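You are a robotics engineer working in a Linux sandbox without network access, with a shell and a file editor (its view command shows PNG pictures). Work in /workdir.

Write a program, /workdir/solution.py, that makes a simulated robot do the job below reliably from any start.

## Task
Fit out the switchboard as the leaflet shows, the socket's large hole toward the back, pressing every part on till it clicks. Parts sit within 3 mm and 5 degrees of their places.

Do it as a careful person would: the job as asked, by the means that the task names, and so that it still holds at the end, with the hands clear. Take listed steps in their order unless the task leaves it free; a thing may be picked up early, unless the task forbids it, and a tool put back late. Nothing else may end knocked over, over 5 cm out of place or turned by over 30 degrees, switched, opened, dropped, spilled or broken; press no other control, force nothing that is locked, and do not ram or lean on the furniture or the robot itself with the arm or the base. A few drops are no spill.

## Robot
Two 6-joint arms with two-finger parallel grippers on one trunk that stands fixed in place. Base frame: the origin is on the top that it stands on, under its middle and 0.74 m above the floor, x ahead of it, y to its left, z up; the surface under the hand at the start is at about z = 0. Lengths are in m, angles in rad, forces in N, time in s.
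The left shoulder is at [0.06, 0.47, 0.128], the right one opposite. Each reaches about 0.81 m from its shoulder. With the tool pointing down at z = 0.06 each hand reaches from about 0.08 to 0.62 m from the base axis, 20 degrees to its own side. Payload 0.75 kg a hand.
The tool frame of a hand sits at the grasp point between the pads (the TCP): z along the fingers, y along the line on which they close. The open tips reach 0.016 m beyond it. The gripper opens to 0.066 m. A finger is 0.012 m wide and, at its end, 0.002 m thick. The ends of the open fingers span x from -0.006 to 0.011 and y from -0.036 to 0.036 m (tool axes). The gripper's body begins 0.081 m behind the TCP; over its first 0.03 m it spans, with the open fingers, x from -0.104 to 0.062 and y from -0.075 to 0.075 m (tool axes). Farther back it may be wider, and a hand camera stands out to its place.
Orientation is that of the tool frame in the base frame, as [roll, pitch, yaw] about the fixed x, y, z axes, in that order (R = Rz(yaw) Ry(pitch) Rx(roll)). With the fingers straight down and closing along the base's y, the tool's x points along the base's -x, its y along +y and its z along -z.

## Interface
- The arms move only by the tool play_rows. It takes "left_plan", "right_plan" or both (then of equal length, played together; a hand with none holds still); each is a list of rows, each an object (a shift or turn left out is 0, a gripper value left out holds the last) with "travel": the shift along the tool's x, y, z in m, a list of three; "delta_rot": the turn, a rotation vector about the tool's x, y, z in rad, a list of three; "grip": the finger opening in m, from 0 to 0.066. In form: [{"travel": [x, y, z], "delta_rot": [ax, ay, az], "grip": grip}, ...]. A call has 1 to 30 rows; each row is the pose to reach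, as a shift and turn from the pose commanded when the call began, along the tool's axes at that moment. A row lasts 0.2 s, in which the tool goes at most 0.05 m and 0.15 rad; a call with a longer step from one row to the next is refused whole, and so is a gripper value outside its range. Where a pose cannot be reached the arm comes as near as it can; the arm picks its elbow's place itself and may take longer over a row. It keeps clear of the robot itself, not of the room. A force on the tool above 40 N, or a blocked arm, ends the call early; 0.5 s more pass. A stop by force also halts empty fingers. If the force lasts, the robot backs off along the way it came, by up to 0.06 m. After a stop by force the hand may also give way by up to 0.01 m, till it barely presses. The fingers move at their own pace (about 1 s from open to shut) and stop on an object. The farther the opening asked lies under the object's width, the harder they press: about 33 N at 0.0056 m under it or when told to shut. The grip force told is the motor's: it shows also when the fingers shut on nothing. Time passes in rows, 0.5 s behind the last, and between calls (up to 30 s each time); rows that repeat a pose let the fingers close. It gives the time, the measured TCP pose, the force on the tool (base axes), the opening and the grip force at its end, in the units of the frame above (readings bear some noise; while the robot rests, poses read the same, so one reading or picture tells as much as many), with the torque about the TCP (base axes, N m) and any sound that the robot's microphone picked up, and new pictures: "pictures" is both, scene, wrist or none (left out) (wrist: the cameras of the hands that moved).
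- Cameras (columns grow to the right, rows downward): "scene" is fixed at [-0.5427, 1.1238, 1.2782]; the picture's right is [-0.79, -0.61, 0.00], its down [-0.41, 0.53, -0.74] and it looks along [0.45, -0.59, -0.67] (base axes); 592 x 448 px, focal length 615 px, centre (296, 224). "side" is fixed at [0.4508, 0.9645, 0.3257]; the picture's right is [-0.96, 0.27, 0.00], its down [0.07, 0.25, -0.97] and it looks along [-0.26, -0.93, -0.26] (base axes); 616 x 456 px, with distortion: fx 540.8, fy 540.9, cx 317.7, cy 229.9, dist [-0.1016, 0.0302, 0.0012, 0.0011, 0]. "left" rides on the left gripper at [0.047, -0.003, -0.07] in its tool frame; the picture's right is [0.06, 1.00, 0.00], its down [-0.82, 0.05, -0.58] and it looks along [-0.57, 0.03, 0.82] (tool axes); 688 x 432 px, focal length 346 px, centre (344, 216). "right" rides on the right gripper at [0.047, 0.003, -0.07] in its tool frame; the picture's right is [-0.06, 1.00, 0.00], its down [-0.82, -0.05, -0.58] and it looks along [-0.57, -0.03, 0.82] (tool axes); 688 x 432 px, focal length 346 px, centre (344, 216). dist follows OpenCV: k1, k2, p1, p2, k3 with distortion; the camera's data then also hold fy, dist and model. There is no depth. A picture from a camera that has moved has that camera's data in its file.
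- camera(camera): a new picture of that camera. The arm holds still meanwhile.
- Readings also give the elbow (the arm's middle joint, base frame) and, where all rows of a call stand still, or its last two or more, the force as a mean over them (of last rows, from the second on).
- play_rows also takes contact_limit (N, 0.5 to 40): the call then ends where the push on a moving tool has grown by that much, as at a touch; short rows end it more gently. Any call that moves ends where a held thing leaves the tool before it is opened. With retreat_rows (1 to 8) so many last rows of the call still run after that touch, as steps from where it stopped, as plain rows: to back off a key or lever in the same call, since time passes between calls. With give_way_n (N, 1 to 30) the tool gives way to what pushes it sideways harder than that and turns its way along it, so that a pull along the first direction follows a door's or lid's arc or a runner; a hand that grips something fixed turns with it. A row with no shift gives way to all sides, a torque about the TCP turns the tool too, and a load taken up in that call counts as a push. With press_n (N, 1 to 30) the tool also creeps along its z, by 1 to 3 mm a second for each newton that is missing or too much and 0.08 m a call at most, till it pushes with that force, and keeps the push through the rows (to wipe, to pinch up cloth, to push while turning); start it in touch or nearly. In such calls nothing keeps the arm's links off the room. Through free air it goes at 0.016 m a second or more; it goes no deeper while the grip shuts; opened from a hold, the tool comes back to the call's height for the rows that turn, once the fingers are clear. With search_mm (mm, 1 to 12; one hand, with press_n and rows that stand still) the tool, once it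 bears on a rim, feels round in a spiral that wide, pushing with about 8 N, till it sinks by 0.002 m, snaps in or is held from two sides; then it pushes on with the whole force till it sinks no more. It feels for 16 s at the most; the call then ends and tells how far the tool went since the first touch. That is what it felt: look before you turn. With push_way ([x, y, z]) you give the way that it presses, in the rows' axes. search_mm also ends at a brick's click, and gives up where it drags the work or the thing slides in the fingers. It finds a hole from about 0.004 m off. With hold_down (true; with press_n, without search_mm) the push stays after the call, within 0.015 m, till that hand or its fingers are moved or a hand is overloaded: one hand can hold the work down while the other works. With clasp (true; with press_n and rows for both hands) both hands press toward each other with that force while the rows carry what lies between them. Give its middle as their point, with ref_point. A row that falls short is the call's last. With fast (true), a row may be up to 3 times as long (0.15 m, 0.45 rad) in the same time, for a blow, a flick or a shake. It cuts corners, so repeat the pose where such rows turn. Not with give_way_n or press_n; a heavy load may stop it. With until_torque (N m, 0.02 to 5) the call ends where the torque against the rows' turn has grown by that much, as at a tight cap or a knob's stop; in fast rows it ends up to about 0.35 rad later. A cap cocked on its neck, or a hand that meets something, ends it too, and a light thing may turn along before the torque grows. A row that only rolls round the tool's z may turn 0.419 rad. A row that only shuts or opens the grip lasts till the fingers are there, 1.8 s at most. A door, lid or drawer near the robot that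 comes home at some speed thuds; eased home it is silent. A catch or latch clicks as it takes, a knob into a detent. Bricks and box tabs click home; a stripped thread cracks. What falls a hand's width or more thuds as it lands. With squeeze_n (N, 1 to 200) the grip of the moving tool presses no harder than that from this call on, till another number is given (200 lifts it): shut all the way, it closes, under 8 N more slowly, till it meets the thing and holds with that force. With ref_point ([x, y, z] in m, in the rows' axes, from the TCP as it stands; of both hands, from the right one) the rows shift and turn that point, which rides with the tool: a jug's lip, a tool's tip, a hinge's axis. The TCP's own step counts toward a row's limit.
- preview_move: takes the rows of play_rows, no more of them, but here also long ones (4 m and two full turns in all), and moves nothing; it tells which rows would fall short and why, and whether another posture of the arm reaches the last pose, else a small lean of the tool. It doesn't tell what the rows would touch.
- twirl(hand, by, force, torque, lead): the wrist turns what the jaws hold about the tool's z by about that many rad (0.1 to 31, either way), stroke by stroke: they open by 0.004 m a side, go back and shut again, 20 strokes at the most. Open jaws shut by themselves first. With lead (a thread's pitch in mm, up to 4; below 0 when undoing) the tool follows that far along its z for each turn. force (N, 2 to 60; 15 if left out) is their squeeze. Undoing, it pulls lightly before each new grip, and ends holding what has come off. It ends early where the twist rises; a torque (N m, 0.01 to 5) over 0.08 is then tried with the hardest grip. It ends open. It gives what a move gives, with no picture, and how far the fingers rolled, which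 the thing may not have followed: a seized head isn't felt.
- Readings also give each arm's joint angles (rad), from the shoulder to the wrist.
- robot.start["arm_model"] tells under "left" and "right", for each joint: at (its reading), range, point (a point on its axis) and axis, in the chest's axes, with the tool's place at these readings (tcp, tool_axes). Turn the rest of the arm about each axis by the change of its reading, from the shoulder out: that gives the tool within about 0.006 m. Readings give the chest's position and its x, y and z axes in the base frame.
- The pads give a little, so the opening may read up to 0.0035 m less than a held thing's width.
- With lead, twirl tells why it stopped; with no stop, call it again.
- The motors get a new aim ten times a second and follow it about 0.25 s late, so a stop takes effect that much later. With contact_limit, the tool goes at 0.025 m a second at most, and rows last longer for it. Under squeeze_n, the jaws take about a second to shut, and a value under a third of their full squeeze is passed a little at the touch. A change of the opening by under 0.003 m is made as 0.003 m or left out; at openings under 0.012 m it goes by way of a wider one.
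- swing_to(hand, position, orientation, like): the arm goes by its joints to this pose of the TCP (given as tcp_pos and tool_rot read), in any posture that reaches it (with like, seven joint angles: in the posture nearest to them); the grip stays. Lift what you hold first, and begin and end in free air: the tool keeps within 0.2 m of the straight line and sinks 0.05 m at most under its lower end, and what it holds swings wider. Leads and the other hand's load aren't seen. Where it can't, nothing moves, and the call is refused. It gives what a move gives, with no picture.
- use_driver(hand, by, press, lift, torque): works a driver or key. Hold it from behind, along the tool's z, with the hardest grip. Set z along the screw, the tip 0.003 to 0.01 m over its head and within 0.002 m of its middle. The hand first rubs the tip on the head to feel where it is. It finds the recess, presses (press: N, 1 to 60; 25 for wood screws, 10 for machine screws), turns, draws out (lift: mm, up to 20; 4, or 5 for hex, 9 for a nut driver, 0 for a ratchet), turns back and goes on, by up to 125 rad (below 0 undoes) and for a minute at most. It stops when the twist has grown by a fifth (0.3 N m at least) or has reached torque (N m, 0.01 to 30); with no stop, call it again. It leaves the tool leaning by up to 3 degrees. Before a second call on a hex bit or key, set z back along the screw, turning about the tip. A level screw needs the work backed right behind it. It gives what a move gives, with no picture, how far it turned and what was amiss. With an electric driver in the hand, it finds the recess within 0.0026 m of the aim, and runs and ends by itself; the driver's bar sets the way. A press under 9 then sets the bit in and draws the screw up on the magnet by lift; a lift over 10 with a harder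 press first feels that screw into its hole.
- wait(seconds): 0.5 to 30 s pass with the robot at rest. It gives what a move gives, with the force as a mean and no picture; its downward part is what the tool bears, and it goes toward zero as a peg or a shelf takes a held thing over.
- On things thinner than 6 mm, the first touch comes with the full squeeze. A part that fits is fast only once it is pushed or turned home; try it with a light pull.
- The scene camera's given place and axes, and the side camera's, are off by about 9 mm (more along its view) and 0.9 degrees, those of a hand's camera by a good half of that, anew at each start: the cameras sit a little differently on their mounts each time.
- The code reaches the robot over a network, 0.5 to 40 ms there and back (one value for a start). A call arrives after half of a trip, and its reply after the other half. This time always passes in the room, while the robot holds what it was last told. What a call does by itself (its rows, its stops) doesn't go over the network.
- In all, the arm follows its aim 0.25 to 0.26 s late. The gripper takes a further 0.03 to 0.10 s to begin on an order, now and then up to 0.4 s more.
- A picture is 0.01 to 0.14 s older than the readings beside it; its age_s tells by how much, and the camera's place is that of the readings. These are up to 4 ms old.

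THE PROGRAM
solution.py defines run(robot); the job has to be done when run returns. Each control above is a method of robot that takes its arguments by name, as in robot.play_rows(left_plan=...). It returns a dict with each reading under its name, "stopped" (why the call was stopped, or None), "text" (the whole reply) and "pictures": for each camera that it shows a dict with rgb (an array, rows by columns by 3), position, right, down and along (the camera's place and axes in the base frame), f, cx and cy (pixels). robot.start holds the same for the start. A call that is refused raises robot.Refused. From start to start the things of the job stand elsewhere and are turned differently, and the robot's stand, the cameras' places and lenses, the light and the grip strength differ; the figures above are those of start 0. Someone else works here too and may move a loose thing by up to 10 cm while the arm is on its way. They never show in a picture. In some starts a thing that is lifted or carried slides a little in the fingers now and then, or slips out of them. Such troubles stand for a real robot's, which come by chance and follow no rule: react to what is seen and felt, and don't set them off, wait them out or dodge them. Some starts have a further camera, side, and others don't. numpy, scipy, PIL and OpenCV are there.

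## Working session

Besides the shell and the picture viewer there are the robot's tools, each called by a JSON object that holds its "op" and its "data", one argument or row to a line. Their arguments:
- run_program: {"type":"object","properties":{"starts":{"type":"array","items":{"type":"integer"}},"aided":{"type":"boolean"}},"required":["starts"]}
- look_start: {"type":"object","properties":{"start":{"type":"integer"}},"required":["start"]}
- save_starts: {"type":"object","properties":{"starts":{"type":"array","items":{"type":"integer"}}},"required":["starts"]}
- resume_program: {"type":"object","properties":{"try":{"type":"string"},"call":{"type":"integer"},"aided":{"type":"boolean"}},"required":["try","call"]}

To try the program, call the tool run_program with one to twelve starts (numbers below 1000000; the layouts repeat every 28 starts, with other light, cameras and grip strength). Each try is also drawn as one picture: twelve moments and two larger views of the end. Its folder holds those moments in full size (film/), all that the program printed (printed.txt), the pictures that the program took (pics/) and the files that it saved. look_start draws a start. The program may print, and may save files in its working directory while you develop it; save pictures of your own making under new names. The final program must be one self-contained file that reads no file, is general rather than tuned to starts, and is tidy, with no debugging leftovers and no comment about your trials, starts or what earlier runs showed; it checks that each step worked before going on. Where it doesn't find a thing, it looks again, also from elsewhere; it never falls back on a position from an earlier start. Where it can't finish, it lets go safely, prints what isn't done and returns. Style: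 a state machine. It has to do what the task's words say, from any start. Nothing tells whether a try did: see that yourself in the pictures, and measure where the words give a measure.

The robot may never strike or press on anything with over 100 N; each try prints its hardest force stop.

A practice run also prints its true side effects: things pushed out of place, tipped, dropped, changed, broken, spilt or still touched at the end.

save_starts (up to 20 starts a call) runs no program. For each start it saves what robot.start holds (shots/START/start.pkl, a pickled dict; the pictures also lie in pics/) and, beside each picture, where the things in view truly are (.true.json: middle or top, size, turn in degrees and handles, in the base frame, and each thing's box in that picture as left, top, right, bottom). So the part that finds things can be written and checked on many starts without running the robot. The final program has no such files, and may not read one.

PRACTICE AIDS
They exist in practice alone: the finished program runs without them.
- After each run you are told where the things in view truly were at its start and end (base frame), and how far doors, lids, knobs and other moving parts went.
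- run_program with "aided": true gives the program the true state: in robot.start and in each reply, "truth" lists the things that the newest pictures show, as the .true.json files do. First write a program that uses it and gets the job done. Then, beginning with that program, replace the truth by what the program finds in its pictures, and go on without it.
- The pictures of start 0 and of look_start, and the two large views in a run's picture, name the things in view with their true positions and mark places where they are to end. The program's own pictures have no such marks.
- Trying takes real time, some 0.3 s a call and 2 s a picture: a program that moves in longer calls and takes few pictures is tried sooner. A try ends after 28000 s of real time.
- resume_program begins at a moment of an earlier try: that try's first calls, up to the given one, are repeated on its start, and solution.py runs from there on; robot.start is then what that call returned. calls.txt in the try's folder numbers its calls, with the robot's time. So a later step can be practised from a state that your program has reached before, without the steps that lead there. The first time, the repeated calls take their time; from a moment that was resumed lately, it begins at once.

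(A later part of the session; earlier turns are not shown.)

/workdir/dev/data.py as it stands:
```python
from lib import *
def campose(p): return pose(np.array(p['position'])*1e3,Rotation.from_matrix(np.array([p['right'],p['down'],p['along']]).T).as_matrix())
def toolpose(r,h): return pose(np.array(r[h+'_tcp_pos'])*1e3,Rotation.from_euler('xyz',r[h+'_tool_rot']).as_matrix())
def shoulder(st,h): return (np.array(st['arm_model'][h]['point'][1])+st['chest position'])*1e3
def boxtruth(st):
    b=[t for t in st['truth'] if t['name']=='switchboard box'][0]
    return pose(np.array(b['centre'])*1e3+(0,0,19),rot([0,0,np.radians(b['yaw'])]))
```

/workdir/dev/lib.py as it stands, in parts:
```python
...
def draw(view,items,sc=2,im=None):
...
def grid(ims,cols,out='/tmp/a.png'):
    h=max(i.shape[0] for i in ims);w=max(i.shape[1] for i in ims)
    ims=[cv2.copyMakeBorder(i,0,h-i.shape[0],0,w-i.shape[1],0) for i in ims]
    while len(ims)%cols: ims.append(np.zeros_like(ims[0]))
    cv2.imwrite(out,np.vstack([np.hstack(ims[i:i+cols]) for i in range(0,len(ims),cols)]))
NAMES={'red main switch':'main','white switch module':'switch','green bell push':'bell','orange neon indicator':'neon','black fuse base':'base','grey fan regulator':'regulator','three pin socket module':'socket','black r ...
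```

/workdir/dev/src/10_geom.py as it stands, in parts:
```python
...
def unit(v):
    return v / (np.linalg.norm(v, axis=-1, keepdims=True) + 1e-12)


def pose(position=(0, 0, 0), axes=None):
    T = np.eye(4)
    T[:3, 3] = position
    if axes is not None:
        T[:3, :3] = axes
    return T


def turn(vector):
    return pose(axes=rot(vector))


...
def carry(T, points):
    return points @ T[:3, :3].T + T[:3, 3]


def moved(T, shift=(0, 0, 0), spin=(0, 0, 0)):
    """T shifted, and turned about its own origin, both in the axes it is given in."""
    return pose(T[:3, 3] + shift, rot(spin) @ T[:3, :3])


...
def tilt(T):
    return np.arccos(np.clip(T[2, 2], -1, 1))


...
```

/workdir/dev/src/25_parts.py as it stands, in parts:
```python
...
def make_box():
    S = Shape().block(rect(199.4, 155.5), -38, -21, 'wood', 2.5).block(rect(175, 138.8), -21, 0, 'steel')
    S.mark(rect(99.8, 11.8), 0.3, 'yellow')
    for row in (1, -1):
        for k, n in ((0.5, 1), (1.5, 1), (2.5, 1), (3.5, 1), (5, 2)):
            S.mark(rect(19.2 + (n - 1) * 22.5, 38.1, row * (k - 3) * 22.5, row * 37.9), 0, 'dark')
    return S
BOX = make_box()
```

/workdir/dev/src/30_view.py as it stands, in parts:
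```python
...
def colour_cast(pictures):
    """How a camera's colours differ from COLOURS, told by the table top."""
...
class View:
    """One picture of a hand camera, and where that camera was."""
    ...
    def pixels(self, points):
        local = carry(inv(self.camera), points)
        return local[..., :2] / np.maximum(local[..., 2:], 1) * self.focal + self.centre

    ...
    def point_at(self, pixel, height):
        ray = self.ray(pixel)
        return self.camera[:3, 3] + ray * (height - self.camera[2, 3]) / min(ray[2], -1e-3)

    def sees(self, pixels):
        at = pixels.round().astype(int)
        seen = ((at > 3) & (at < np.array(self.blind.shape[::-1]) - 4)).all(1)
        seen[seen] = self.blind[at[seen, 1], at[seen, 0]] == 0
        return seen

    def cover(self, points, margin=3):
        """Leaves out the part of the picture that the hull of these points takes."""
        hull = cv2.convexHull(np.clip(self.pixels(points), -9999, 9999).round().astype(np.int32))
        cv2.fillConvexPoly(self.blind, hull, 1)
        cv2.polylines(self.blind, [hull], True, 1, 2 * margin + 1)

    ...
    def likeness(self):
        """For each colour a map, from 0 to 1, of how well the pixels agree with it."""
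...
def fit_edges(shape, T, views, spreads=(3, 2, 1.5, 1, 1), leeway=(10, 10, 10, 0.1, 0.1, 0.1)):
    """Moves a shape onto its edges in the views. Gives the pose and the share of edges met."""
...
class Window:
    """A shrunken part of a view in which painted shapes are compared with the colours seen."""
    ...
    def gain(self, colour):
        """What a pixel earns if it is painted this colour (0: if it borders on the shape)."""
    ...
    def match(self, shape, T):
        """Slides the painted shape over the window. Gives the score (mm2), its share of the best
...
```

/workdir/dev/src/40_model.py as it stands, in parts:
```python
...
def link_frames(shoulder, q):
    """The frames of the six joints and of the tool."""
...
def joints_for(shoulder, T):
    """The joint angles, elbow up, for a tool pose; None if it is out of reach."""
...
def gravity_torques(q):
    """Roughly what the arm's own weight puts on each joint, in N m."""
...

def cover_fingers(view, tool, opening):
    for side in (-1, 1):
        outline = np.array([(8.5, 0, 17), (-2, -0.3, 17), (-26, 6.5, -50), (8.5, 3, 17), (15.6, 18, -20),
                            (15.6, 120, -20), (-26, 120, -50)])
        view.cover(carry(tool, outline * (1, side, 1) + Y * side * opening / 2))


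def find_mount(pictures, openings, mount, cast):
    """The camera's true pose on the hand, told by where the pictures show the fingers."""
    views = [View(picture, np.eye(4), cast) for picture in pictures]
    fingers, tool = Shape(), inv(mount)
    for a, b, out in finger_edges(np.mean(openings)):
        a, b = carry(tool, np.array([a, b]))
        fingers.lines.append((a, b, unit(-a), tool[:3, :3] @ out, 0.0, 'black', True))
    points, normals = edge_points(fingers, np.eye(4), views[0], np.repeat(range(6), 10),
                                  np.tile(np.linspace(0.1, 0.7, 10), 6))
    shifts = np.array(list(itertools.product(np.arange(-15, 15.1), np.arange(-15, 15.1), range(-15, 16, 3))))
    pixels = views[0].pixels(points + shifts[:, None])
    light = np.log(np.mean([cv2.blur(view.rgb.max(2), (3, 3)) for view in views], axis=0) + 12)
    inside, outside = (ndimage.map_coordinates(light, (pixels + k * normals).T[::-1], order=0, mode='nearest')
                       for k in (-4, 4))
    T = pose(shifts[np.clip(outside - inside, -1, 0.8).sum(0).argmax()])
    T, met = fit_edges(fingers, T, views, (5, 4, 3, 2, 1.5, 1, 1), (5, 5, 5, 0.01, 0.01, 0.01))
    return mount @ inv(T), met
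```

View /tmp/a.png

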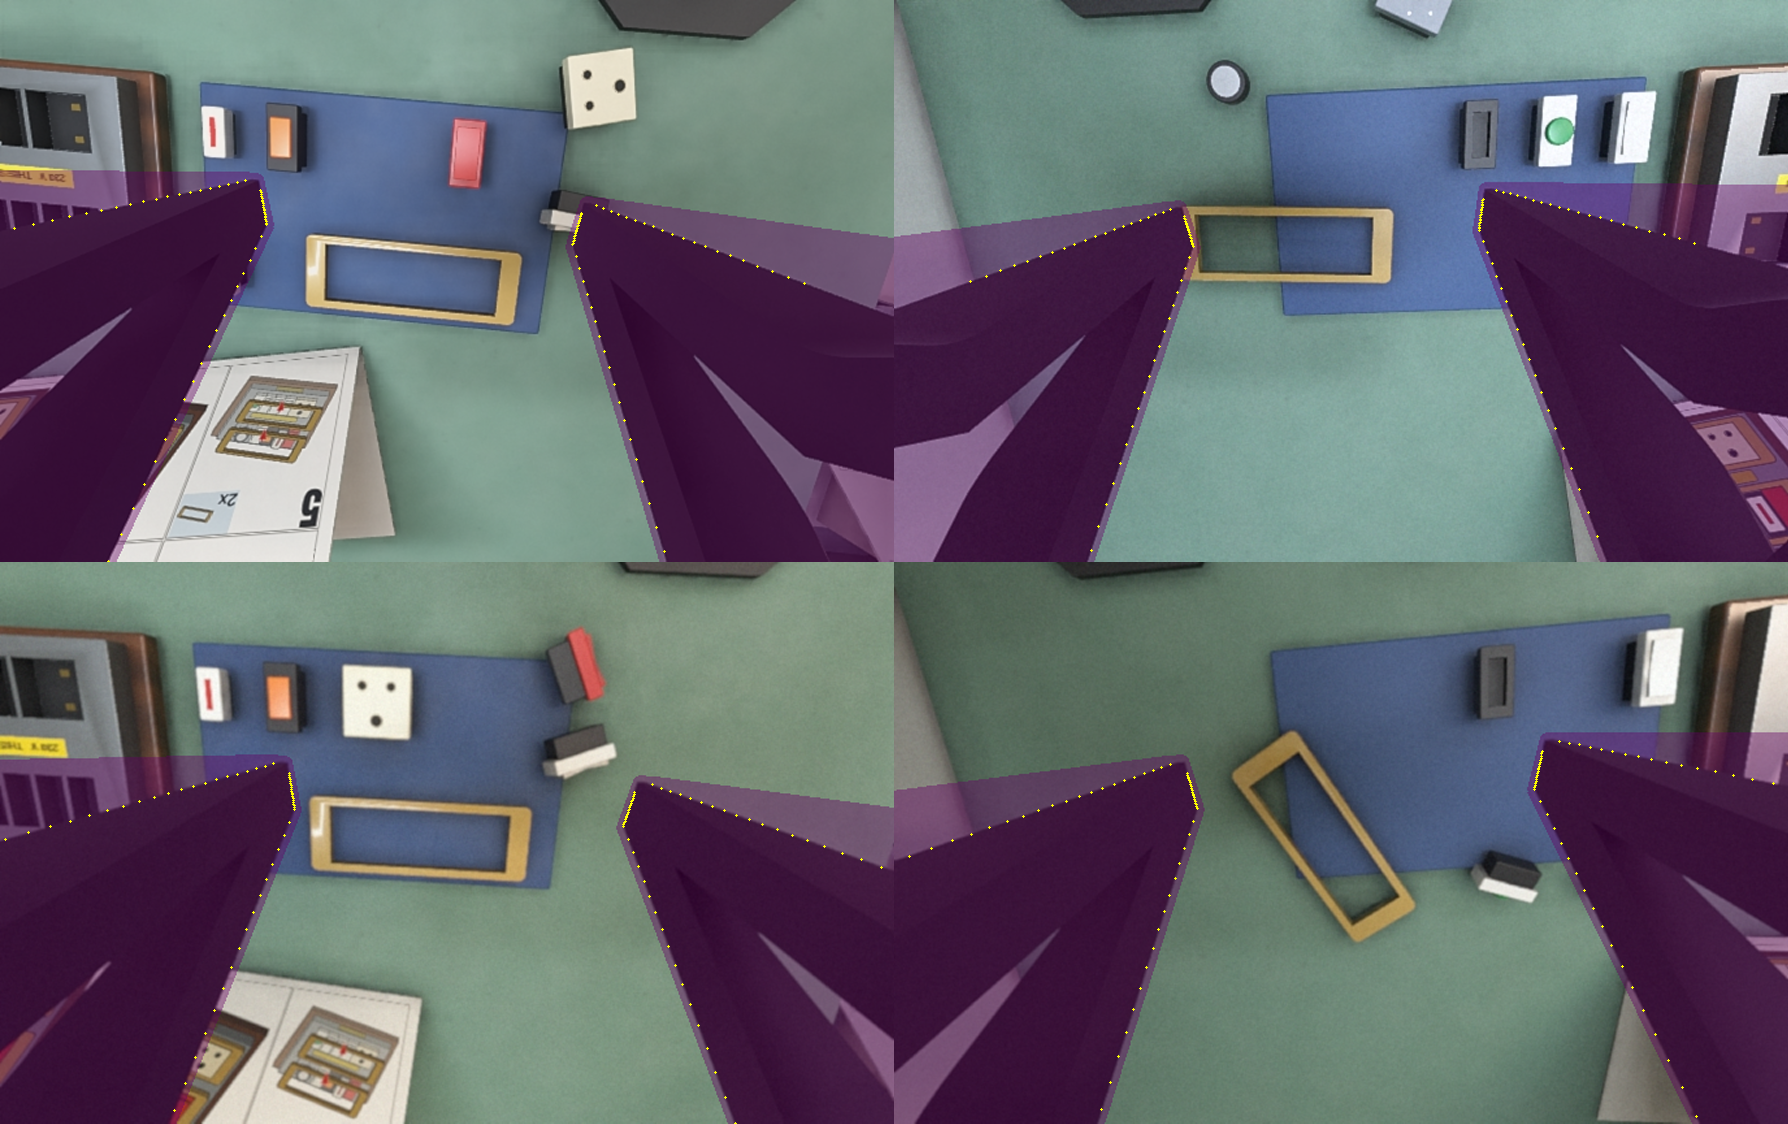

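```bash
cd /workdir/dev
python3 - <<'E'
s=open('src/40_model.py').read()
a=s.index('def cover_fingers');b=s.index('def find_mount')
s=s[:a]+'''def cover_fingers(view, tool, opening):
    finger = ((8.5, 0, 17), (-2, -0.3, 17), (-26, 6.5, -50), (8.5, 3, 17), (15.6, 18, -20), (0, 40, -40))
    behind = ((15.6, 18, -20), (-26, 6.5, -50), (15.6, 120, -20), (-26, 120, -50))
    for side, outline in itertools.product((-1, 1), (finger, behind)):
        view.cover(carry(tool, np.array(outline) * (1, side, 1) + Y * side * opening / 2))


'''+s[b:]
s+='''def true_tool(shoulder, q, errors):
    """Where the tool truly is: the joints read off by errors[:6] and sag by errors[6:] per N m."""
    sag = np.r_[0, errors[6:9], errors[8], 0] * gravity_torques(q)
    return link_frames(shoulder, q + errors[:6] + sag)[-1]


def find_joint_errors(shoulder, sightings):
    """The errors under which all sightings (joint angles, box in the tool frame) show one level box.
    Gives them with the worst disagreement left, in mm."""
    usual = np.array([0, 0, 0, 0, 0, 0, 0, 3, 4]) / 1000
    spread = np.array([20, 10, 15, 50, 30, 40, 1, 2, 2]) / 1000

    def misses(x):
        box = pose((x[9], x[10], BOX_HEIGHT), rot(Z * x[11]))
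        return np.array([gap(box, true_tool(shoulder, q, x[:9]) @ T) for q, T in sightings]) * (1, 1, 1, 150, 150, 150)

    first = true_tool(shoulder, sightings[0][0], usual) @ sightings[0][1]
    x = np.r_[usual, first[:2, 3], np.arctan2(first[1, 0], first[0, 0])]
    x = least_squares(lambda x: np.r_[misses(x).ravel() / 0.4, (x[:9] - usual) / spread], x, x_scale='jac').x
    return x[:9], abs(misses(x)).max()


'''
open('src/40_model.py','w').write(s)
s=open('src/25_parts.py').read()
s=s.replace("BOX = make_box()","BOX = make_box()\nBOX_HEIGHT = 38.0")
open('src/25_parts.py','w').write(s)
E
cat > src/35_search.py <<'E'
def nudge(window, shape, T, steps, axes=(X, Y, Z)):
    """Turns a shape about its middle, step by step, as long as it matches the window better."""
    best = window.match(shape, T)
    for step, axis in itertools.product(steps, axes):
        for sign in (1, -1):
            spin = pose(shape.middle) @ turn(axis * step * sign) @ pose(-shape.middle)
            tried = window.match(shape, best[2] @ spin)
            if tried[0] > best[0]:
                best = tried
                break
    return best


def find_box(view, guess, shape=None):
    """The box's pose in a view, searched for widely round the guess; None if it isn't seen."""
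    shape = shape or BOX
    window = Window(view, guess[:3, 3], 260, 0.4)
    tries = [window.match(shape, moved(guess, Z * rise, Z * yaw * DEG))
             for yaw in range(-30, 31, 5) for rise in (-20, 0, 20)]
    best, best_met = None, 0.6
    for _, _, T in sorted(tries, key=lambda found: -found[0])[:4]:
        T = nudge(window, shape, T, (4 * DEG, 2 * DEG))[2]
        T, met = fit_edges(shape, T, [view], (8, 6, 5, 4, 3, 2, 1.5, 1, 1), (30, 30, 30, 0.1, 0.1, 0.1))
        if met > best_met:
            best, best_met = T, met
        if met > 0.75:
            break
    return best, best_met


E
cat > m2.py <<'E'
from data import *
out={}
for f in sorted(glob.glob('../runs/005*/log.pkl'))+['../runs/004_start20/log.pkl']:
    log=pickle.load(open(f,'rb'));st=log[0][2]
    for h in('left','right'):
        sh=shoulder(st,h);M0=inv(toolpose(st,h))@campose(st['pictures'][h])
        idx=[i for i,(n,k,r) in enumerate(log) if h in r.get('pictures',{})]
        ii=[3,4,5] if '005' in f else [i for i in idx if log[i][2][h+'_opening']>.065][-3:]
        P=[log[i][2]['pictures'][h] for i in ii];cast=colour_cast(P)
        M,met=find_mount(P,[log[i][2][h+'_opening']*1e3 for i in ii],M0,cast)
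        S=[];t=time.time();ms=[]
        for i in idx:
            r=log[i][2]
            if i==0 or r[h+'_opening']<.06 or ('21' in f and i>54): continue
            tool=toolpose(r,h);q=joints_for(sh,tool);v=View(r['pictures'][h],tool@M,cast);cover_fingers(v,tool,66)
            G=pose((270,-40,38),rot(-Z*np.pi/2));W=boxtruth(st);u=v.pixels(W[:3,3])
            if not(100<u[0]<590 and -20<u[1]<340) or np.linalg.norm(W[:3,3]-v.camera[:3,3])>290: continue
            T,met=find_box(v,G);ms.append((i,round(met,2)))
            if T is not None:S.append((q,inv(tool)@T))
        if len(S)>2: e,w=find_joint_errors(sh,S)
        else: e,w=np.zeros(9),-1
        print(f[12:19],h[0],ms,(e*1e3).round(0),'%.2f %.1fs'%(w,time.time()-t))
        out[f,h]=(sh,M,cast,e,S)
pickle.dump(out,open('/tmp/cal.pkl','wb'))
E
python3 m2.py
```

```text
start0/ l [(12, 0.85), (13, 0.9), (14, 0.6), (15, 0.6), (16, 0.8), (17, 0.95), (18, 0.9)] [  0.  -5. -17.  78.  -7.  22.   1.   2.   5.] 0.98 3.3s
start0/ r [(33, 0.92), (34, 0.6), (35, 0.6), (36, 0.6), (37, 0.82), (38, 0.94), (39, 0.91)] [ -0.   9. -14. 132.  36.  62.   0.   2.   4.] 0.90 2.9s
start15 l [(12, 0.95), (13, 0.6), (14, 0.93), (15, 0.94), (16, 0.88), (17, 0.99), (18, 0.97)] [ 0. -3. -8. 14. 25.  8.  0.  2.  3.] 0.62 2.6s
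start15 r [(33, 0.89), (34, 0.95), (35, 0.6), (36, 0.6), (37, 0.6), (38, 0.6), (39, 0.94)] [-0.  2. -8. 64. 14. 45.  0.  3.  5.] 1.01 3.4s
start21 l [(12, 0.94), (13, 0.93), (14, 0.6), (15, 0.6), (16, 0.83), (17, 0.96), (18, 0.93), (32, 0.6), (33, 0.6)] [ -0.   4. -18.   3. -32.  10.   0.   2.   4.] 0.69 4.5s
start21 r [(39, 0.95), (40, 0.94), (41, 0.6), (42, 0.93), (43, 0.89), (44, 0.95), (45, 0.94)] [  0.  -4.  -4.  36. -12.  13.   0.   3.   4.] 1.64 2.2s
start23 l [(12, 0.8), (13, 0.85), (14, 0.6), (15, 0.85), (16, 0.6), (17, 0.93), (18, 0.88)] [ -0.  -7.  -7.  19.  21. -21.   1.   3.   4.] 1.18 3.4s
start23 r [(39, 0.96), (40, 0.95), (41, 0.6), (42, 0.94), (43, 0.92), (44, 0.97), (45, 0.94)] [  0.  -9.  -9. -69.   6.  21.   0.   2.   3.] 0.72 2.1s
start3/ l [(12, 0.92), (13, 0.94), (14, 0.6), (15, 0.6), (16, 0.84), (17, 0.98), (18, 0.95), (32, 0.85), (33, 0.81)] [ -0.  -3.  -9.  58. -21. -17.   0.   2.   5.] 1.01 4.1s
start3/ r [(36, 0.96), (37, 0.6), (38, 0.6), (39, 0.93), (40, 0.86), (41, 0.92), (42, 0.94)] [ -0.  -3.   1.  24. -12.  30.   0.   2.   4.] 1.25 2.5s
start7/ l [(12, 0.87), (13, 0.6), (14, 0.6), (15, 0.6), (16, 0.6), (17, 0.92), (18, 0.84)] [  0.   0. -17.  30. -28. -30.   0.   2.   4.] 0.39 3.9s
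start7/ r [(36, 0.82), (37, 0.85), (38, 0.6), (39, 0.89), (40, 0.9), (41, 0.93), (42, 0.91)] [ -0.  -6.  -6.  17.  -4. -14.   0.   3.   3.] 1.17 2.4s
start20 l [] [0. 0. 0. 0. 0. 0. 0. 0. 0.] -1.00 0.0s
start20 r [(8, 0.89), (9, 0.6), (10, 0.93), (11, 0.87), (12, 0.6)] [  0.  -6.  -3.  16. -16.   4.  -0.   3.   5.] 0.81 2.0s
```

```bash
cd /workdir/dev; python3 - <<'E'
s=open('m2.py').read()
s=s.replace("T,met=find_box(v,G);","T,met=find_box(v,W);")
s=s.replace("tool=toolpose(r,h);q=joints_for(sh,tool);v=View(r['pictures'][h],tool@M,cast);cover_fingers(v,tool,66)","q=joints_for(sh,toolpose(r,h));tool=true_tool(sh,q,e);v=View(r['pictures'][h],tool@M,cast);cover_fingers(v,tool,66)")
s=s.replace("S=[];t=time","e=np.zeros(9);S=[];t=time").replace("S.append((q,inv(tool)@T))","S.append((q,inv(tool)@T));e,w=find_joint_errors(sh,S)")
s=s.replace("if len(S)>2: e,w=find_joint_errors(sh,S)\n        else: e,w=np.zeros(9),-1","if S:print((np.array([gap(W,true_tool(sh,q,e)@T) for q,T in S])*[1,1,1,57,57,57]).std(0))")
open('m2.py','w').write(s)
E
python3 m2.py
```

```text
[0.22 0.27 0.4  0.09 0.18 0.11]
start0/ l [(12, 0.85), (13, 0.9), (14, 0.89), (15, 0.88), (16, 0.8), (17, 0.95), (18, 0.9), (23, 0.87), (24, 0.84)] [  0.  -2. -11.  78.  -8.  23.   0.   1.   4.] 1.06 2.9s
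[0.49 0.59 0.32 0.11 0.17 0.14]
start0/ r [(33, 0.92), (34, 0.88), (35, 0.9), (36, 0.94), (37, 0.82), (39, 0.91)] [  0.   5.  -3. 131.  34.  59.   0.   3.   4.] 0.98 2.3s
[0.27 0.18 0.26 0.12 0.2  0.05]
start15 l [(12, 0.95), (13, 0.95), (14, 0.93), (15, 0.94), (16, 0.88), (17, 0.99), (18, 0.97)] [-0. -3. -8. 15. 26.  9.  0.  2.  4.] 0.88 2.7s
[0.3  0.31 0.18 0.17 0.23 0.05]
start15 r [(33, 0.89), (34, 0.95), (35, 0.91), (36, 0.96), (37, 0.86), (38, 0.97), (39, 0.94)] [ 0. -1. -6. 62. 13. 45.  0.  3.  5.] 1.45 2.3s
[0.16 0.46 0.37 0.16 0.15 0.04]
start21 l [(12, 0.94), (13, 0.93), (14, 0.94), (15, 0.91), (16, 0.83), (17, 0.96), (18, 0.93), (32, 0.85), (33, 0.84)] [  0.   1. -15.   3. -33.   9.   1.   2.   4.] 1.01 3.5s
[0.3  0.3  0.24 0.08 0.33 0.05]
start21 r [(39, 0.95), (40, 0.94), (41, 0.92), (42, 0.93), (43, 0.89), (44, 0.95), (45, 0.94)] [ -0.  -4.  -6.  35. -12.  10.   0.   3.   5.] 1.84 2.3s
[0.27 0.32 0.32 0.19 0.23 0.07]
start23 l [(12, 0.8), (13, 0.85), (14, 0.86), (15, 0.85), (16, 0.87), (17, 0.93), (18, 0.88)] [ -0.  -7.  -8.  20.  20. -18.   1.   3.   4.] 1.10 2.4s
[0.38 0.2  0.22 0.16 0.13 0.13]
start23 r [(39, 0.96), (40, 0.95), (41, 0.94), (42, 0.94), (43, 0.91), (44, 0.97), (45, 0.94)] [  0.  -8.  -9. -69.   5.  19.   0.   2.   3.] 0.70 2.6s
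[0.34 0.41 0.22 0.15 0.19 0.08]
start3/ l [(12, 0.92), (13, 0.95), (14, 0.6), (15, 0.91), (16, 0.84), (17, 0.98), (18, 0.95), (32, 0.85), (33, 0.81)] [ -0.  -5.  -7.  58. -21. -17.   0.   2.   4.] 1.02 3.2s
[0.38 0.46 0.4  0.14 0.29 0.07]
start3/ r [(36, 0.96), (37, 0.95), (38, 0.94), (39, 0.93), (40, 0.86), (41, 0.93), (42, 0.94)] [ -0.  -6.  -1.  22. -11.  24.   1.   3.   4.] 1.66 2.3s
[0.18 0.18 0.27 0.19 0.15 0.08]
start7/ l [(12, 0.86), (13, 0.86), (14, 0.89), (15, 0.88), (16, 0.78), (17, 0.92), (18, 0.84)] [ -0.  -1. -17.  32. -27. -29.   0.   3.   4.] 1.05 2.3s
[0.31 0.24 0.07 0.2  0.15 0.07]
start7/ r [(36, 0.83), (37, 0.85), (38, 0.88), (39, 0.89), (40, 0.9), (41, 0.93), (42, 0.91)] [ -0.  -6.  -6.  16.  -4. -16.   0.   3.   3.] 1.14 2.3s
start20 l [] [0. 0. 0. 0. 0. 0. 0. 0. 0.] 1.14 0.0s
[0.08 0.27 0.26 0.12 0.22 0.02]
start20 r [(8, 0.89), (9, 0.87), (10, 0.93), (11, 0.87), (12, 0.94)] [  0.  -7.  -4.  14. -16.   1.   0.   3.   5.] 1.03 1.6s
```

```bash
cd /workdir/dev; cat > t1.py <<'E'
from data import *
import json
TR={}
for s in range(28):
    d={}
    for f in glob.glob(f'../shots/{s}/pics/*.true.json'):
        j=json.load(open(f));j=j if isinstance(j,list) else j.get('things',j)
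        for t in j: d[t['name'],tuple(t['centre'])]=t
    TR[s]=list(d.values())
    b=[t for t in TR[s] if 'box' in t['name']][0];l=[t for t in TR[s] if 'leaflet' in t['name']]
    o=[(t['name'][:9],t['centre'][:2],t['tilt']) for t in TR[s] if t['name'] in NAMES and (t['centre'][0]>.385 and abs(t['centre'][1])<.3)]
    print(s,len([t for t in TR[s] if t['name'] in NAMES]),b['centre'][:2],[(np.round((np.array(t['centre'])-b['centre'])[:2]*1e3).tolist(),t['yaw']) for t in l],o)
print(l, set(t['name'] for v in TR.values() for t in v)-set(NAMES))
pickle.dump(TR,open('/tmp/truths.pkl','wb'))
E
python3 t1.py
```

```text
0 14 [0.293, 0.007] [([241.0, 36.0], -89.0)] [('white swi', [0.401, -0.154], 104)]
1 14 [0.293, 0.013] [] [('white swi', [0.401, -0.136], 84)]
2 14 [0.293, 0.007] [] [('green bel', [0.404, -0.107], 84)]
3 14 [0.293, 0.007] [] []
4 14 [0.293, 0.007] [] []
5 14 [0.293, 0.007] [] [('white swi', [0.4, -0.158], 92)]
6 14 [0.293, 0.007] [] []
7 14 [0.293, 0.007] [] [('white swi', [0.402, -0.142], 80), ('green bel', [0.394, -0.226], 101)]
8 14 [0.293, 0.007] [([230.0, 61.0], -94.0)] [('white swi', [0.4, -0.188], 74)]
9 14 [0.245, -0.001] [] []
10 14 [0.293, 0.007] [] [('white swi', [0.4, -0.146], 90)]
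11 14 [0.293, 0.007] [] [('black fus', [0.387, -0.204], 0)]
12 14 [0.293, -0.093] [] []
13 14 [0.292, -0.044] [] []
14 14 [0.293, 0.007] [] [('white swi', [0.397, -0.145], 81)]
15 14 [0.243, 0.007] [([249.0, 66.0], -92.0)] []
16 14 [0.293, 0.007] [] [('white swi', [0.4, -0.173], 83), ('green bel', [0.402, -0.232], 81)]
17 14 [0.297, 0.016] [] []
18 14 [0.293, 0.007] [] [('white swi', [0.404, -0.145], 81)]
19 14 [0.293, 0.007] [] [('white swi', [0.395, -0.175], 108)]
20 14 [0.293, -0.043] [([246.0, -106.0], -100.0)] []
21 14 [0.293, 0.007] [] [('white swi', [0.395, -0.188], 95)]
22 14 [0.293, -0.043] [([279.0, 72.0], -85.0)] [('white swi', [0.405, -0.169], 80)]
23 14 [0.293, 0.007] [] [('white swi', [0.402, -0.148], 79)]
24 14 [0.293, 0.007] [] [('white swi', [0.386, -0.149], 84)]
25 14 [0.293, 0.007] [] [('white swi', [0.395, -0.152], 57)]
26 14 [0.293, 0.007] [] []
27 14 [0.293, 0.007] [] []
[] {'switchboard box', 'right module board', 'left module board', 'switchboard leaflet'}
```

```bash
cd /workdir/dev; python3 - <<'E'
from data import *
TR=pickle.load(open('/tmp/truths.pkl','rb'))
print([t for t in TR[20] if 'leaf' in t['name']])
ims=[]
for s in (1,2,7,12,16,20,22,25):
    st=pickle.load(open(f'../shots/{s}/start.pkl','rb'))
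    ims.append(st['pictures']['right']['rgb'][::-1,::-1,::-1].copy())
grid([cv2.resize(i,None,fx=.7,fy=.7,interpolation=cv2.INTER_AREA) for i in ims],4)
# all parts, per layout
im=np.full((1000,1500,3),255,np.uint8)
col=dict(main=(0,0,255),switch=(180,180,180),bell=(0,160,0),neon=(0,140,255),base=(0,0,0),regulator=(90,90,90),socket=(150,200,220),knob=(255,0,0),carrier=(255,0,255),frame=(0,200,255))
f=lambda x,y:(int(750-y*1300),int(850-x*1300))
for s,T in TR.items():
    for t in T:
        if t['name'] in NAMES:
            k=NAMES[t['name']];x,y=t['centre'][:2];a=np.radians(t['yaw']+90);L=.08 if k=='frame' else .012 if k=='knob' else .022
            cv2.line(im,f(x-L*np.cos(a),y-L*np.sin(a)),f(x+L*np.cos(a),y+L*np.sin(a)),col[k],3 if t['tilt']>40 else 1)
            cv2.circle(im,f(x,y),3,col[k],-1)
for y in(.47,-.47):
    for r in(.1,.15,.55):cv2.circle(im,f(.06,y),int(r*1300),(200,200,200))
for x in np.arange(0,.6,.1):cv2.line(im,f(x,.57),f(x,-.57),(230,230,230));cv2.putText(im,'%.1f'%x,f(x,0),0,.5,0)
cv2.imwrite('/tmp/b.png',im[150:880])
E
```

```text
[{'name': 'switchboard leaflet', 'centre': [0.539, -0.149, 0.133], 'size': [0.42, 0.193, 0.265], 'yaw': -100.0, 'tilt': 0, 'foot_top_z': [0.0, 0.265], 'box': [0, 146, 341, 432]}]
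```

View /tmp/a.png

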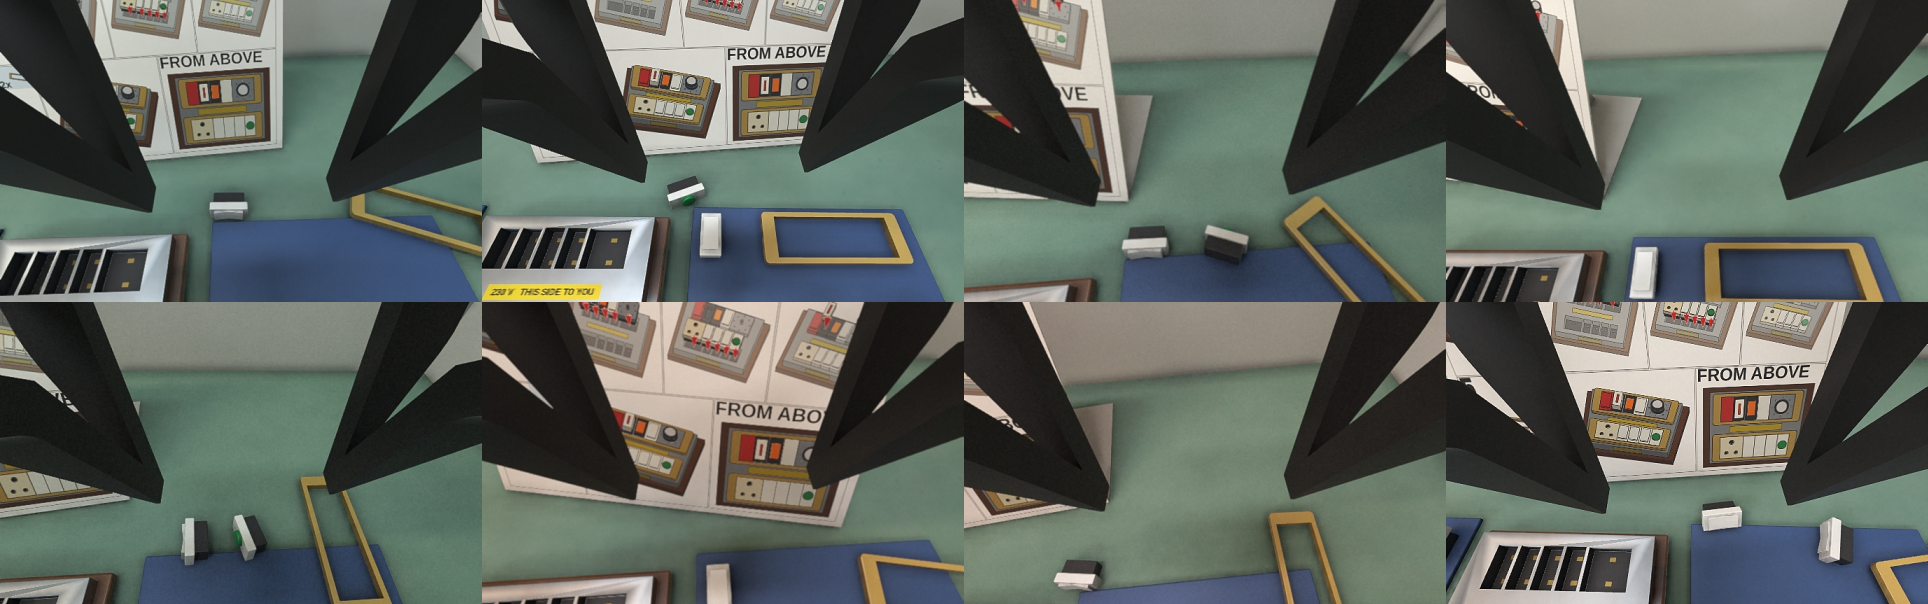

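View /tmp/b.png

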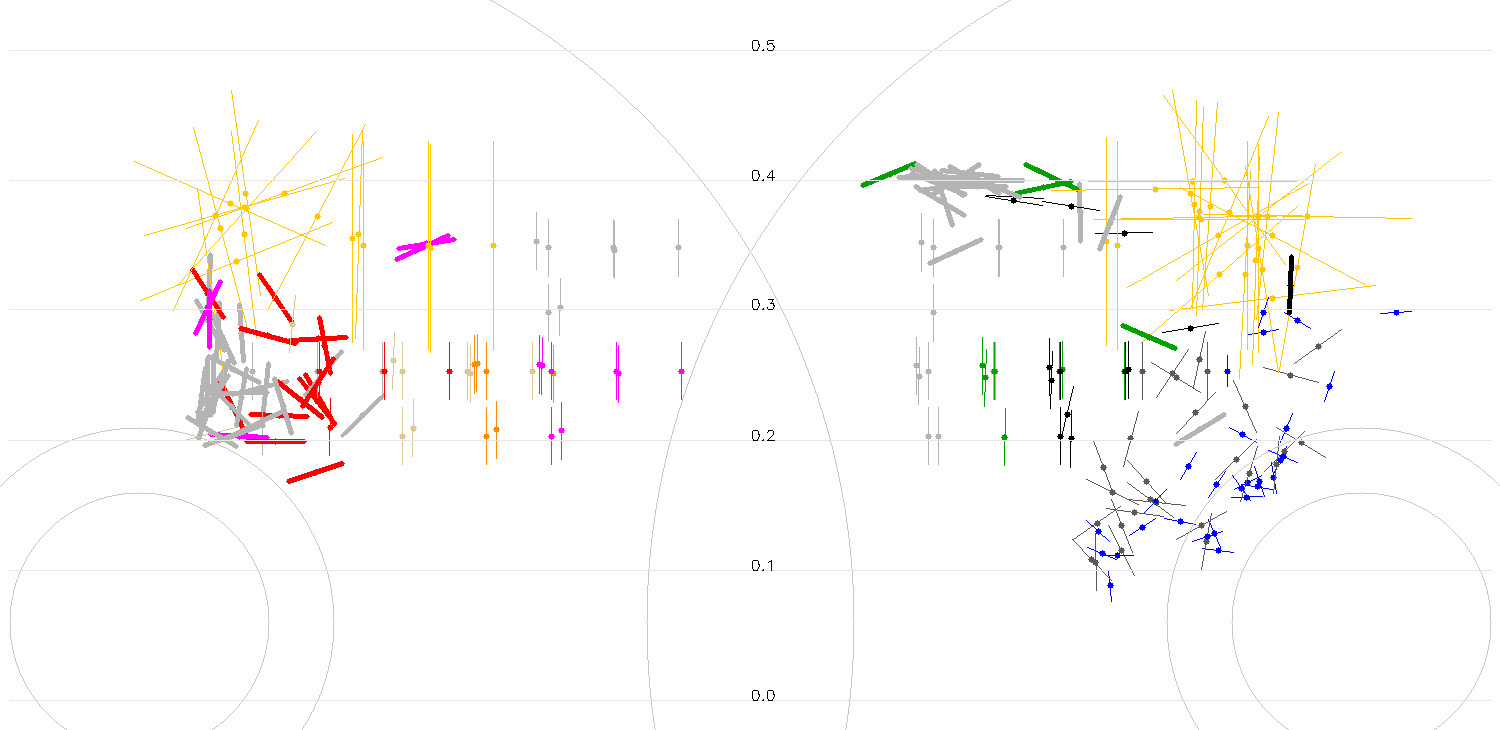

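```bash
cd /workdir/dev; python3 - <<'E'
from data import *
ims=[]
for s in range(30):
    st=pickle.load(open(f'../shots/{s}/start.pkl','rb'))
    for c in('scene','side'):
        if c not in st['pictures']: continue
        p=st['pictures'][c];v=View(p,campose(p),0)
        for h in('left','right'):
            T=toolpose(st,h);d=T[:3,3]-v.camera[:3,3]
            u=v.pixels(carry(T,np.array([0,0,-100.])))
            el=abs(unit(d)[2]);side=abs(unit(d)[1])
            sc=v.focal/np.linalg.norm(d)
            if 120*sc<u[0]<v.rgb.shape[1]-120*sc and 120*sc<u[1]<v.rgb.shape[0]-120*sc: ims.append((sc*(1-el),s,c,h,v,T,u,sc))
ims.sort(key=lambda x:-x[0]);out=[]
for _,s,c,h,v,T,u,sc in ims[:8]:
    k=1.3/sc;M=np.array([[k,0,220-k*u[0]],[0,k,220-k*u[1]]]);im=cv2.warpAffine((255*(v.rgb[:,:,::-1]/255)**.6).astype(np.uint8),M,(440,440),flags=cv2.INTER_CUBIC)
    f=lambda P:(v.pixels(carry(T,np.array(P,float)))@M[:,:2].T+M[:,2]).astype(np.int32)
    cv2.polylines(im,[f([(-104,-75,-81),(-104,75,-81),(62,75,-81),(62,-75,-81)])],True,(0,255,255));cv2.polylines(im,[f([(0,0,0),(0,0,-200)])],False,(0,0,255));cv2.circle(im,tuple(f([(47,0,-70)])[0]),3,(255,0,0),-1)
    cv2.putText(im,f'{s} {c} {h}',(5,15),0,.5,(0,0,255));out.append(im)
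grid(out,4)
E
```

```text
(no output)
```

View /tmp/a.png

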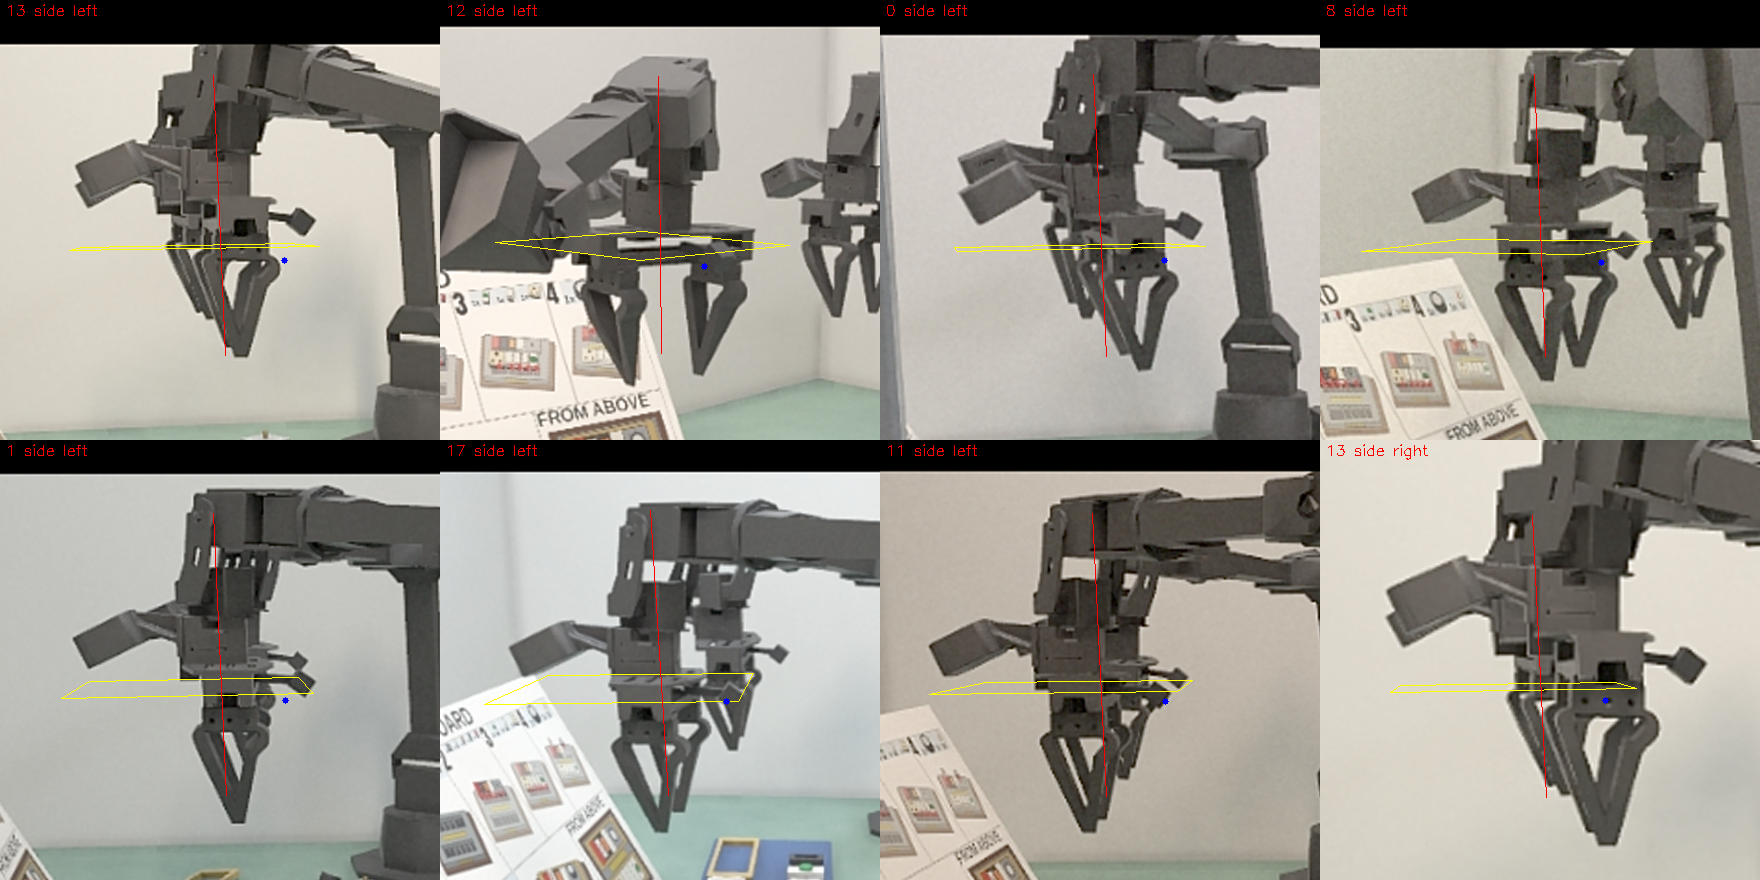

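```bash
cd /workdir/dev
cat >> src/35_search.py <<'E'
@dataclass
class Sighting:
    kind: str
    T: np.ndarray
    score: float
    share: float
    met: float = 0.0

    @property
    def middle(self):
        return carry(self.T, SHAPES[self.kind].middle)


def resting_poses(kind, point, rests, step):
    """The ways in which a part can lie with its middle over a point."""
    shape = SHAPES[kind]
    for rest in rests:
        upright = abs(rest[2, 2]) > 0.99
        span = 1 if upright and kind == 'knob' else 180 if upright and kind != 'socket' else 360
        for yaw in range(0, span, step):
            R = rot(Z * yaw * DEG) @ rest
            middle = R @ shape.middle
            yield pose((point[0] - middle[0], point[1] - middle[1], 3 - (shape.corners @ R[2]).min()), R)


USUAL_RESTS = (np.eye(3), rot(Y * 85 * DEG))
RARE_RESTS = (rot(Y * 180 * DEG), rot(X * 85 * DEG))
KEY_COLOURS = {'main': 'red', 'switch': 'white', 'bell': 'white', 'neon': 'dark', 'base': 'dark', 'regulator': 'grey',
               'socket': 'ivory', 'knob': 'dark', 'carrier': 'white', 'frame': 'gold'}


def identify(view, point, kinds, rests=USUAL_RESTS):
    """The best way to explain what the view shows round a point, as one of these kinds of part."""
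    tries = []
    windows = {False: Window(view, point, 48), True: Window(view, point, 150, 0.6)}
    for kind in kinds:
        window = windows[kind == 'frame']
        if (window.gain(PALETTE.index(KEY_COLOURS[kind])) > 0.3).sum() < 80 * window.per_mm ** 2:
            continue
        for rest in rests[:1] if kind == 'frame' else rests:
            poses = resting_poses(kind, point, [rest], 6 if kind == 'frame' else 18)
            tries.append((*max((window.match(SHAPES[kind], T) for T in poses), key=lambda m: m[0]), kind))
    best = None
    for _, _, T, kind in sorted(tries, key=lambda found: -found[0])[:3]:
        steps = np.array((3, 1.5) if kind == 'frame' else (12, 8, 4)) * DEG
        score, share, T = nudge(windows[kind == 'frame'], SHAPES[kind], T, steps)
        if best is None or score > best.score:
            best = Sighting(kind, T, score, share)
    return best


def spots(view, weight, blur, level):
    """The points on the table at which a map of the picture has its peaks, highest first."""
    small = cv2.resize(weight * (view.blind == 0), None, fx=0.5, fy=0.5, interpolation=cv2.INTER_AREA)
    sigma = blur * view.focal / view.camera[2, 3] / 2
    smooth = cv2.GaussianBlur(small, (0, 0), sigma, borderType=cv2.BORDER_CONSTANT)
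    rows, columns = np.nonzero((smooth == ndimage.maximum_filter(smooth, int(3 * sigma) + 1)) & (smooth > level))
    order = np.argsort(-smooth[rows, columns])
    return [view.point_at((2 * columns[k], 2 * rows[k]), 15) for k in order]


def find_parts(view, kinds, within):
    """All loose parts of these kinds that a view shows at points that pass the test `within`."""
    found = []
    small = [kind for kind in kinds if kind != 'frame']
    gold = view.likeness[PALETTE.index('gold')]
    seeds = [(point, ['frame']) for point in spots(view, gold, 30, 0.06) if 'frame' in kinds]
    seeds += [(point, small) for point in spots(view, (1 - view.ground) * (1 - 0.7 * gold), 7, 0.5)]
    for point, candidates in seeds:
        if within(point):
            best = identify(view, point, candidates)
            if best and best.share > 0.3:
                found.append(best)
    return distinct(found)


def distinct(sightings):
    kept = []
    for one in sorted(sightings, key=lambda s: -s.score):
        apart = 45 if one.kind == 'frame' else 20
        if all(np.linalg.norm((one.middle - other.middle)[:2]) > apart or (one.kind == 'frame') != (other.kind == 'frame')
               for other in kept):
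            kept.append(one)
    return kept


E
cat >> data.py <<'E'
def views(sel=None):
    CAL=pickle.load(open('/tmp/cal.pkl','rb'));cur=None
    for (f,h),(sh,M,cast,e,S) in CAL.items():
        if f!=cur: log=pickle.load(open(f,'rb'));cur=f
        st=log[0][2];W=boxtruth(st);G=np.eye(4)
        if S:
            B=true_tool(sh,S[0][0],e)@S[0][1];a=np.arctan2(*(W[:3,3]-sh)[1::-1])-np.arctan2(*(B[:3,3]-sh)[1::-1])
            e=e.copy();e[0]-=a
        for i,(n,k,r) in enumerate(log):
            if h not in r.get('pictures',{}) or i==0 or r[h+'_opening']<.06 or ('21' in f and i>54) or (sel and not sel(f,h,i)): continue
            tool=true_tool(sh,joints_for(sh,toolpose(r,h)),e);v=View(r['pictures'][h],tool@M,cast);cover_fingers(v,tool,r[h+'_opening']*1e3)
            v.tag=f'{f[12:-8]}{h[0]}{i}';v.truth=[t for t in r.get('truth',[]) if t['name'] in NAMES];v.box=W;v.tool=tool;v.cal=bool(S)
            yield v
E
cat > s1.py <<'E'
from data import *
ims=[];rows=[]
for v in views(lambda f,h,i:'005' in f and i in(3,4)):
    v.cover(carry(v.box,BOX.corners));t=time.time()
    F=find_parts(v,list(SHAPES),lambda p:40<p[0]<440 and abs(p[1])<560)
    txt=[]
    for s in F:
        tr=min(v.truth,key=lambda t:np.linalg.norm(np.array(t['centre'])*1e3-s.middle));d=s.middle-np.array(tr['centre'])*1e3
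        ok=NAMES[tr['name']]==s.kind and np.linalg.norm(d)<15
        rows.append((ok,*d,np.degrees(tilt(s.T))-tr['tilt'],s.share))
        if not ok:txt.append(f"{s.kind}!{NAMES[tr['name']]} d{np.linalg.norm(d):.0f} sh{s.share:.2f}")
    miss=[NAMES[t['name']] for t in v.truth if v.sees(v.pixels(np.array([t['centre']])*1e3))[0] and not any(np.linalg.norm(np.array(t['centre'])*1e3-s.middle)<15 for s in F)]
    print(v.tag,len(F),txt,'miss',miss,'%.1fs'%(time.time()-t))
    ims.append(draw(v,[(SHAPES[s.kind],s.T,'%s %.2f'%(s.kind[:4],s.share)) for s in F],1)[:330])
R=np.array(rows);R=R[R[:,0]>0];print(len(R),R.mean(0),R.std(0),R.min(0),R.max(0))
grid(ims[1::2],3)
E
python3 s1.py
```

```text
start0l3 6 ['base!switch d104 sh0.65'] miss ['switch'] 1.7s
start0l4 8 ['base!switch d235 sh0.89', 'base!switch d151 sh0.87'] miss [] 2.1s
start0r3 6 [] miss [] 2.5s
start0r4 7 ['base!knob d96 sh0.87', 'base!knob d55 sh0.62', 'carrier!switch d36 sh0.44'] miss ['knob'] 1.7s
start15l3 9 ['socket!switch d163 sh0.65', 'base!switch d80 sh0.61'] miss [] 3.0s
start15l4 7 ['base!switch d197 sh0.90', 'socket!switch d162 sh0.69', 'neon!main d144 sh0.88', 'socket!switch d118 sh0.59'] miss ['neon', 'carrier'] 2.3s
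start15r3 6 [] miss [] 1.6s
start15r4 8 ['base!regulator d140 sh0.85', 'base!regulator d98 sh0.88'] miss [] 2.3s
start21l3 5 ['regulator!socket d8 sh0.52'] miss ['main'] 2.0s
start21l4 7 ['base!switch d95 sh0.87', 'regulator!switch d155 sh0.50', 'knob!switch d54 sh0.61'] miss ['main', 'switch'] 2.5s
start21r3 6 [] miss [] 1.9s
start21r4 7 ['base!regulator d149 sh0.85', 'base!regulator d78 sh0.88'] miss [] 2.0s
start23l3 7 ['base!main d110 sh0.43'] miss [] 2.3s
start23l4 8 ['base!main d210 sh0.87', 'neon!main d142 sh0.86'] miss [] 1.9s
start23r3 7 ['base!knob d110 sh0.60'] miss [] 2.6s
start23r4 7 ['neon!knob d186 sh0.89', 'base!knob d114 sh0.88', 'base!knob d39 sh0.60'] miss ['knob'] 2.1s
start3l3 6 ['socket!frame d113 sh0.70', 'base!socket d91 sh0.45'] miss ['main'] 2.2s
start3l4 9 ['socket!frame d112 sh0.74', 'base!socket d172 sh0.87', 'neon!socket d101 sh0.85', 'base!socket d52 sh0.64'] miss ['socket'] 2.1s
start3r3 6 ['base!knob d92 sh0.31'] miss [] 1.9s
start3r4 7 ['base!knob d175 sh0.89', 'neon!knob d116 sh0.87'] miss [] 1.9s
start7l3 6 [] miss [] 1.9s
start7l4 8 ['regulator!main d134 sh0.63', 'neon!main d125 sh0.86', 'base!main d177 sh0.69'] miss [] 2.1s
start7r3 4 ['switch!bell d2 sh0.58'] miss [] 1.3s
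start7r4 8 ['base!knob d191 sh0.88', 'base!knob d98 sh0.89', 'base!knob d40 sh0.77', 'switch!bell d2 sh0.53'] miss ['knob'] 2.7s
121 [ 1.    0.84 -2.57 -2.19  2.45  0.6 ] [0.   4.45 3.88 2.   8.92 0.15] [  1.    -9.01 -10.18  -3.6  -24.08   0.32] [ 1.    9.71  6.22  2.79 24.    0.9 ]
```

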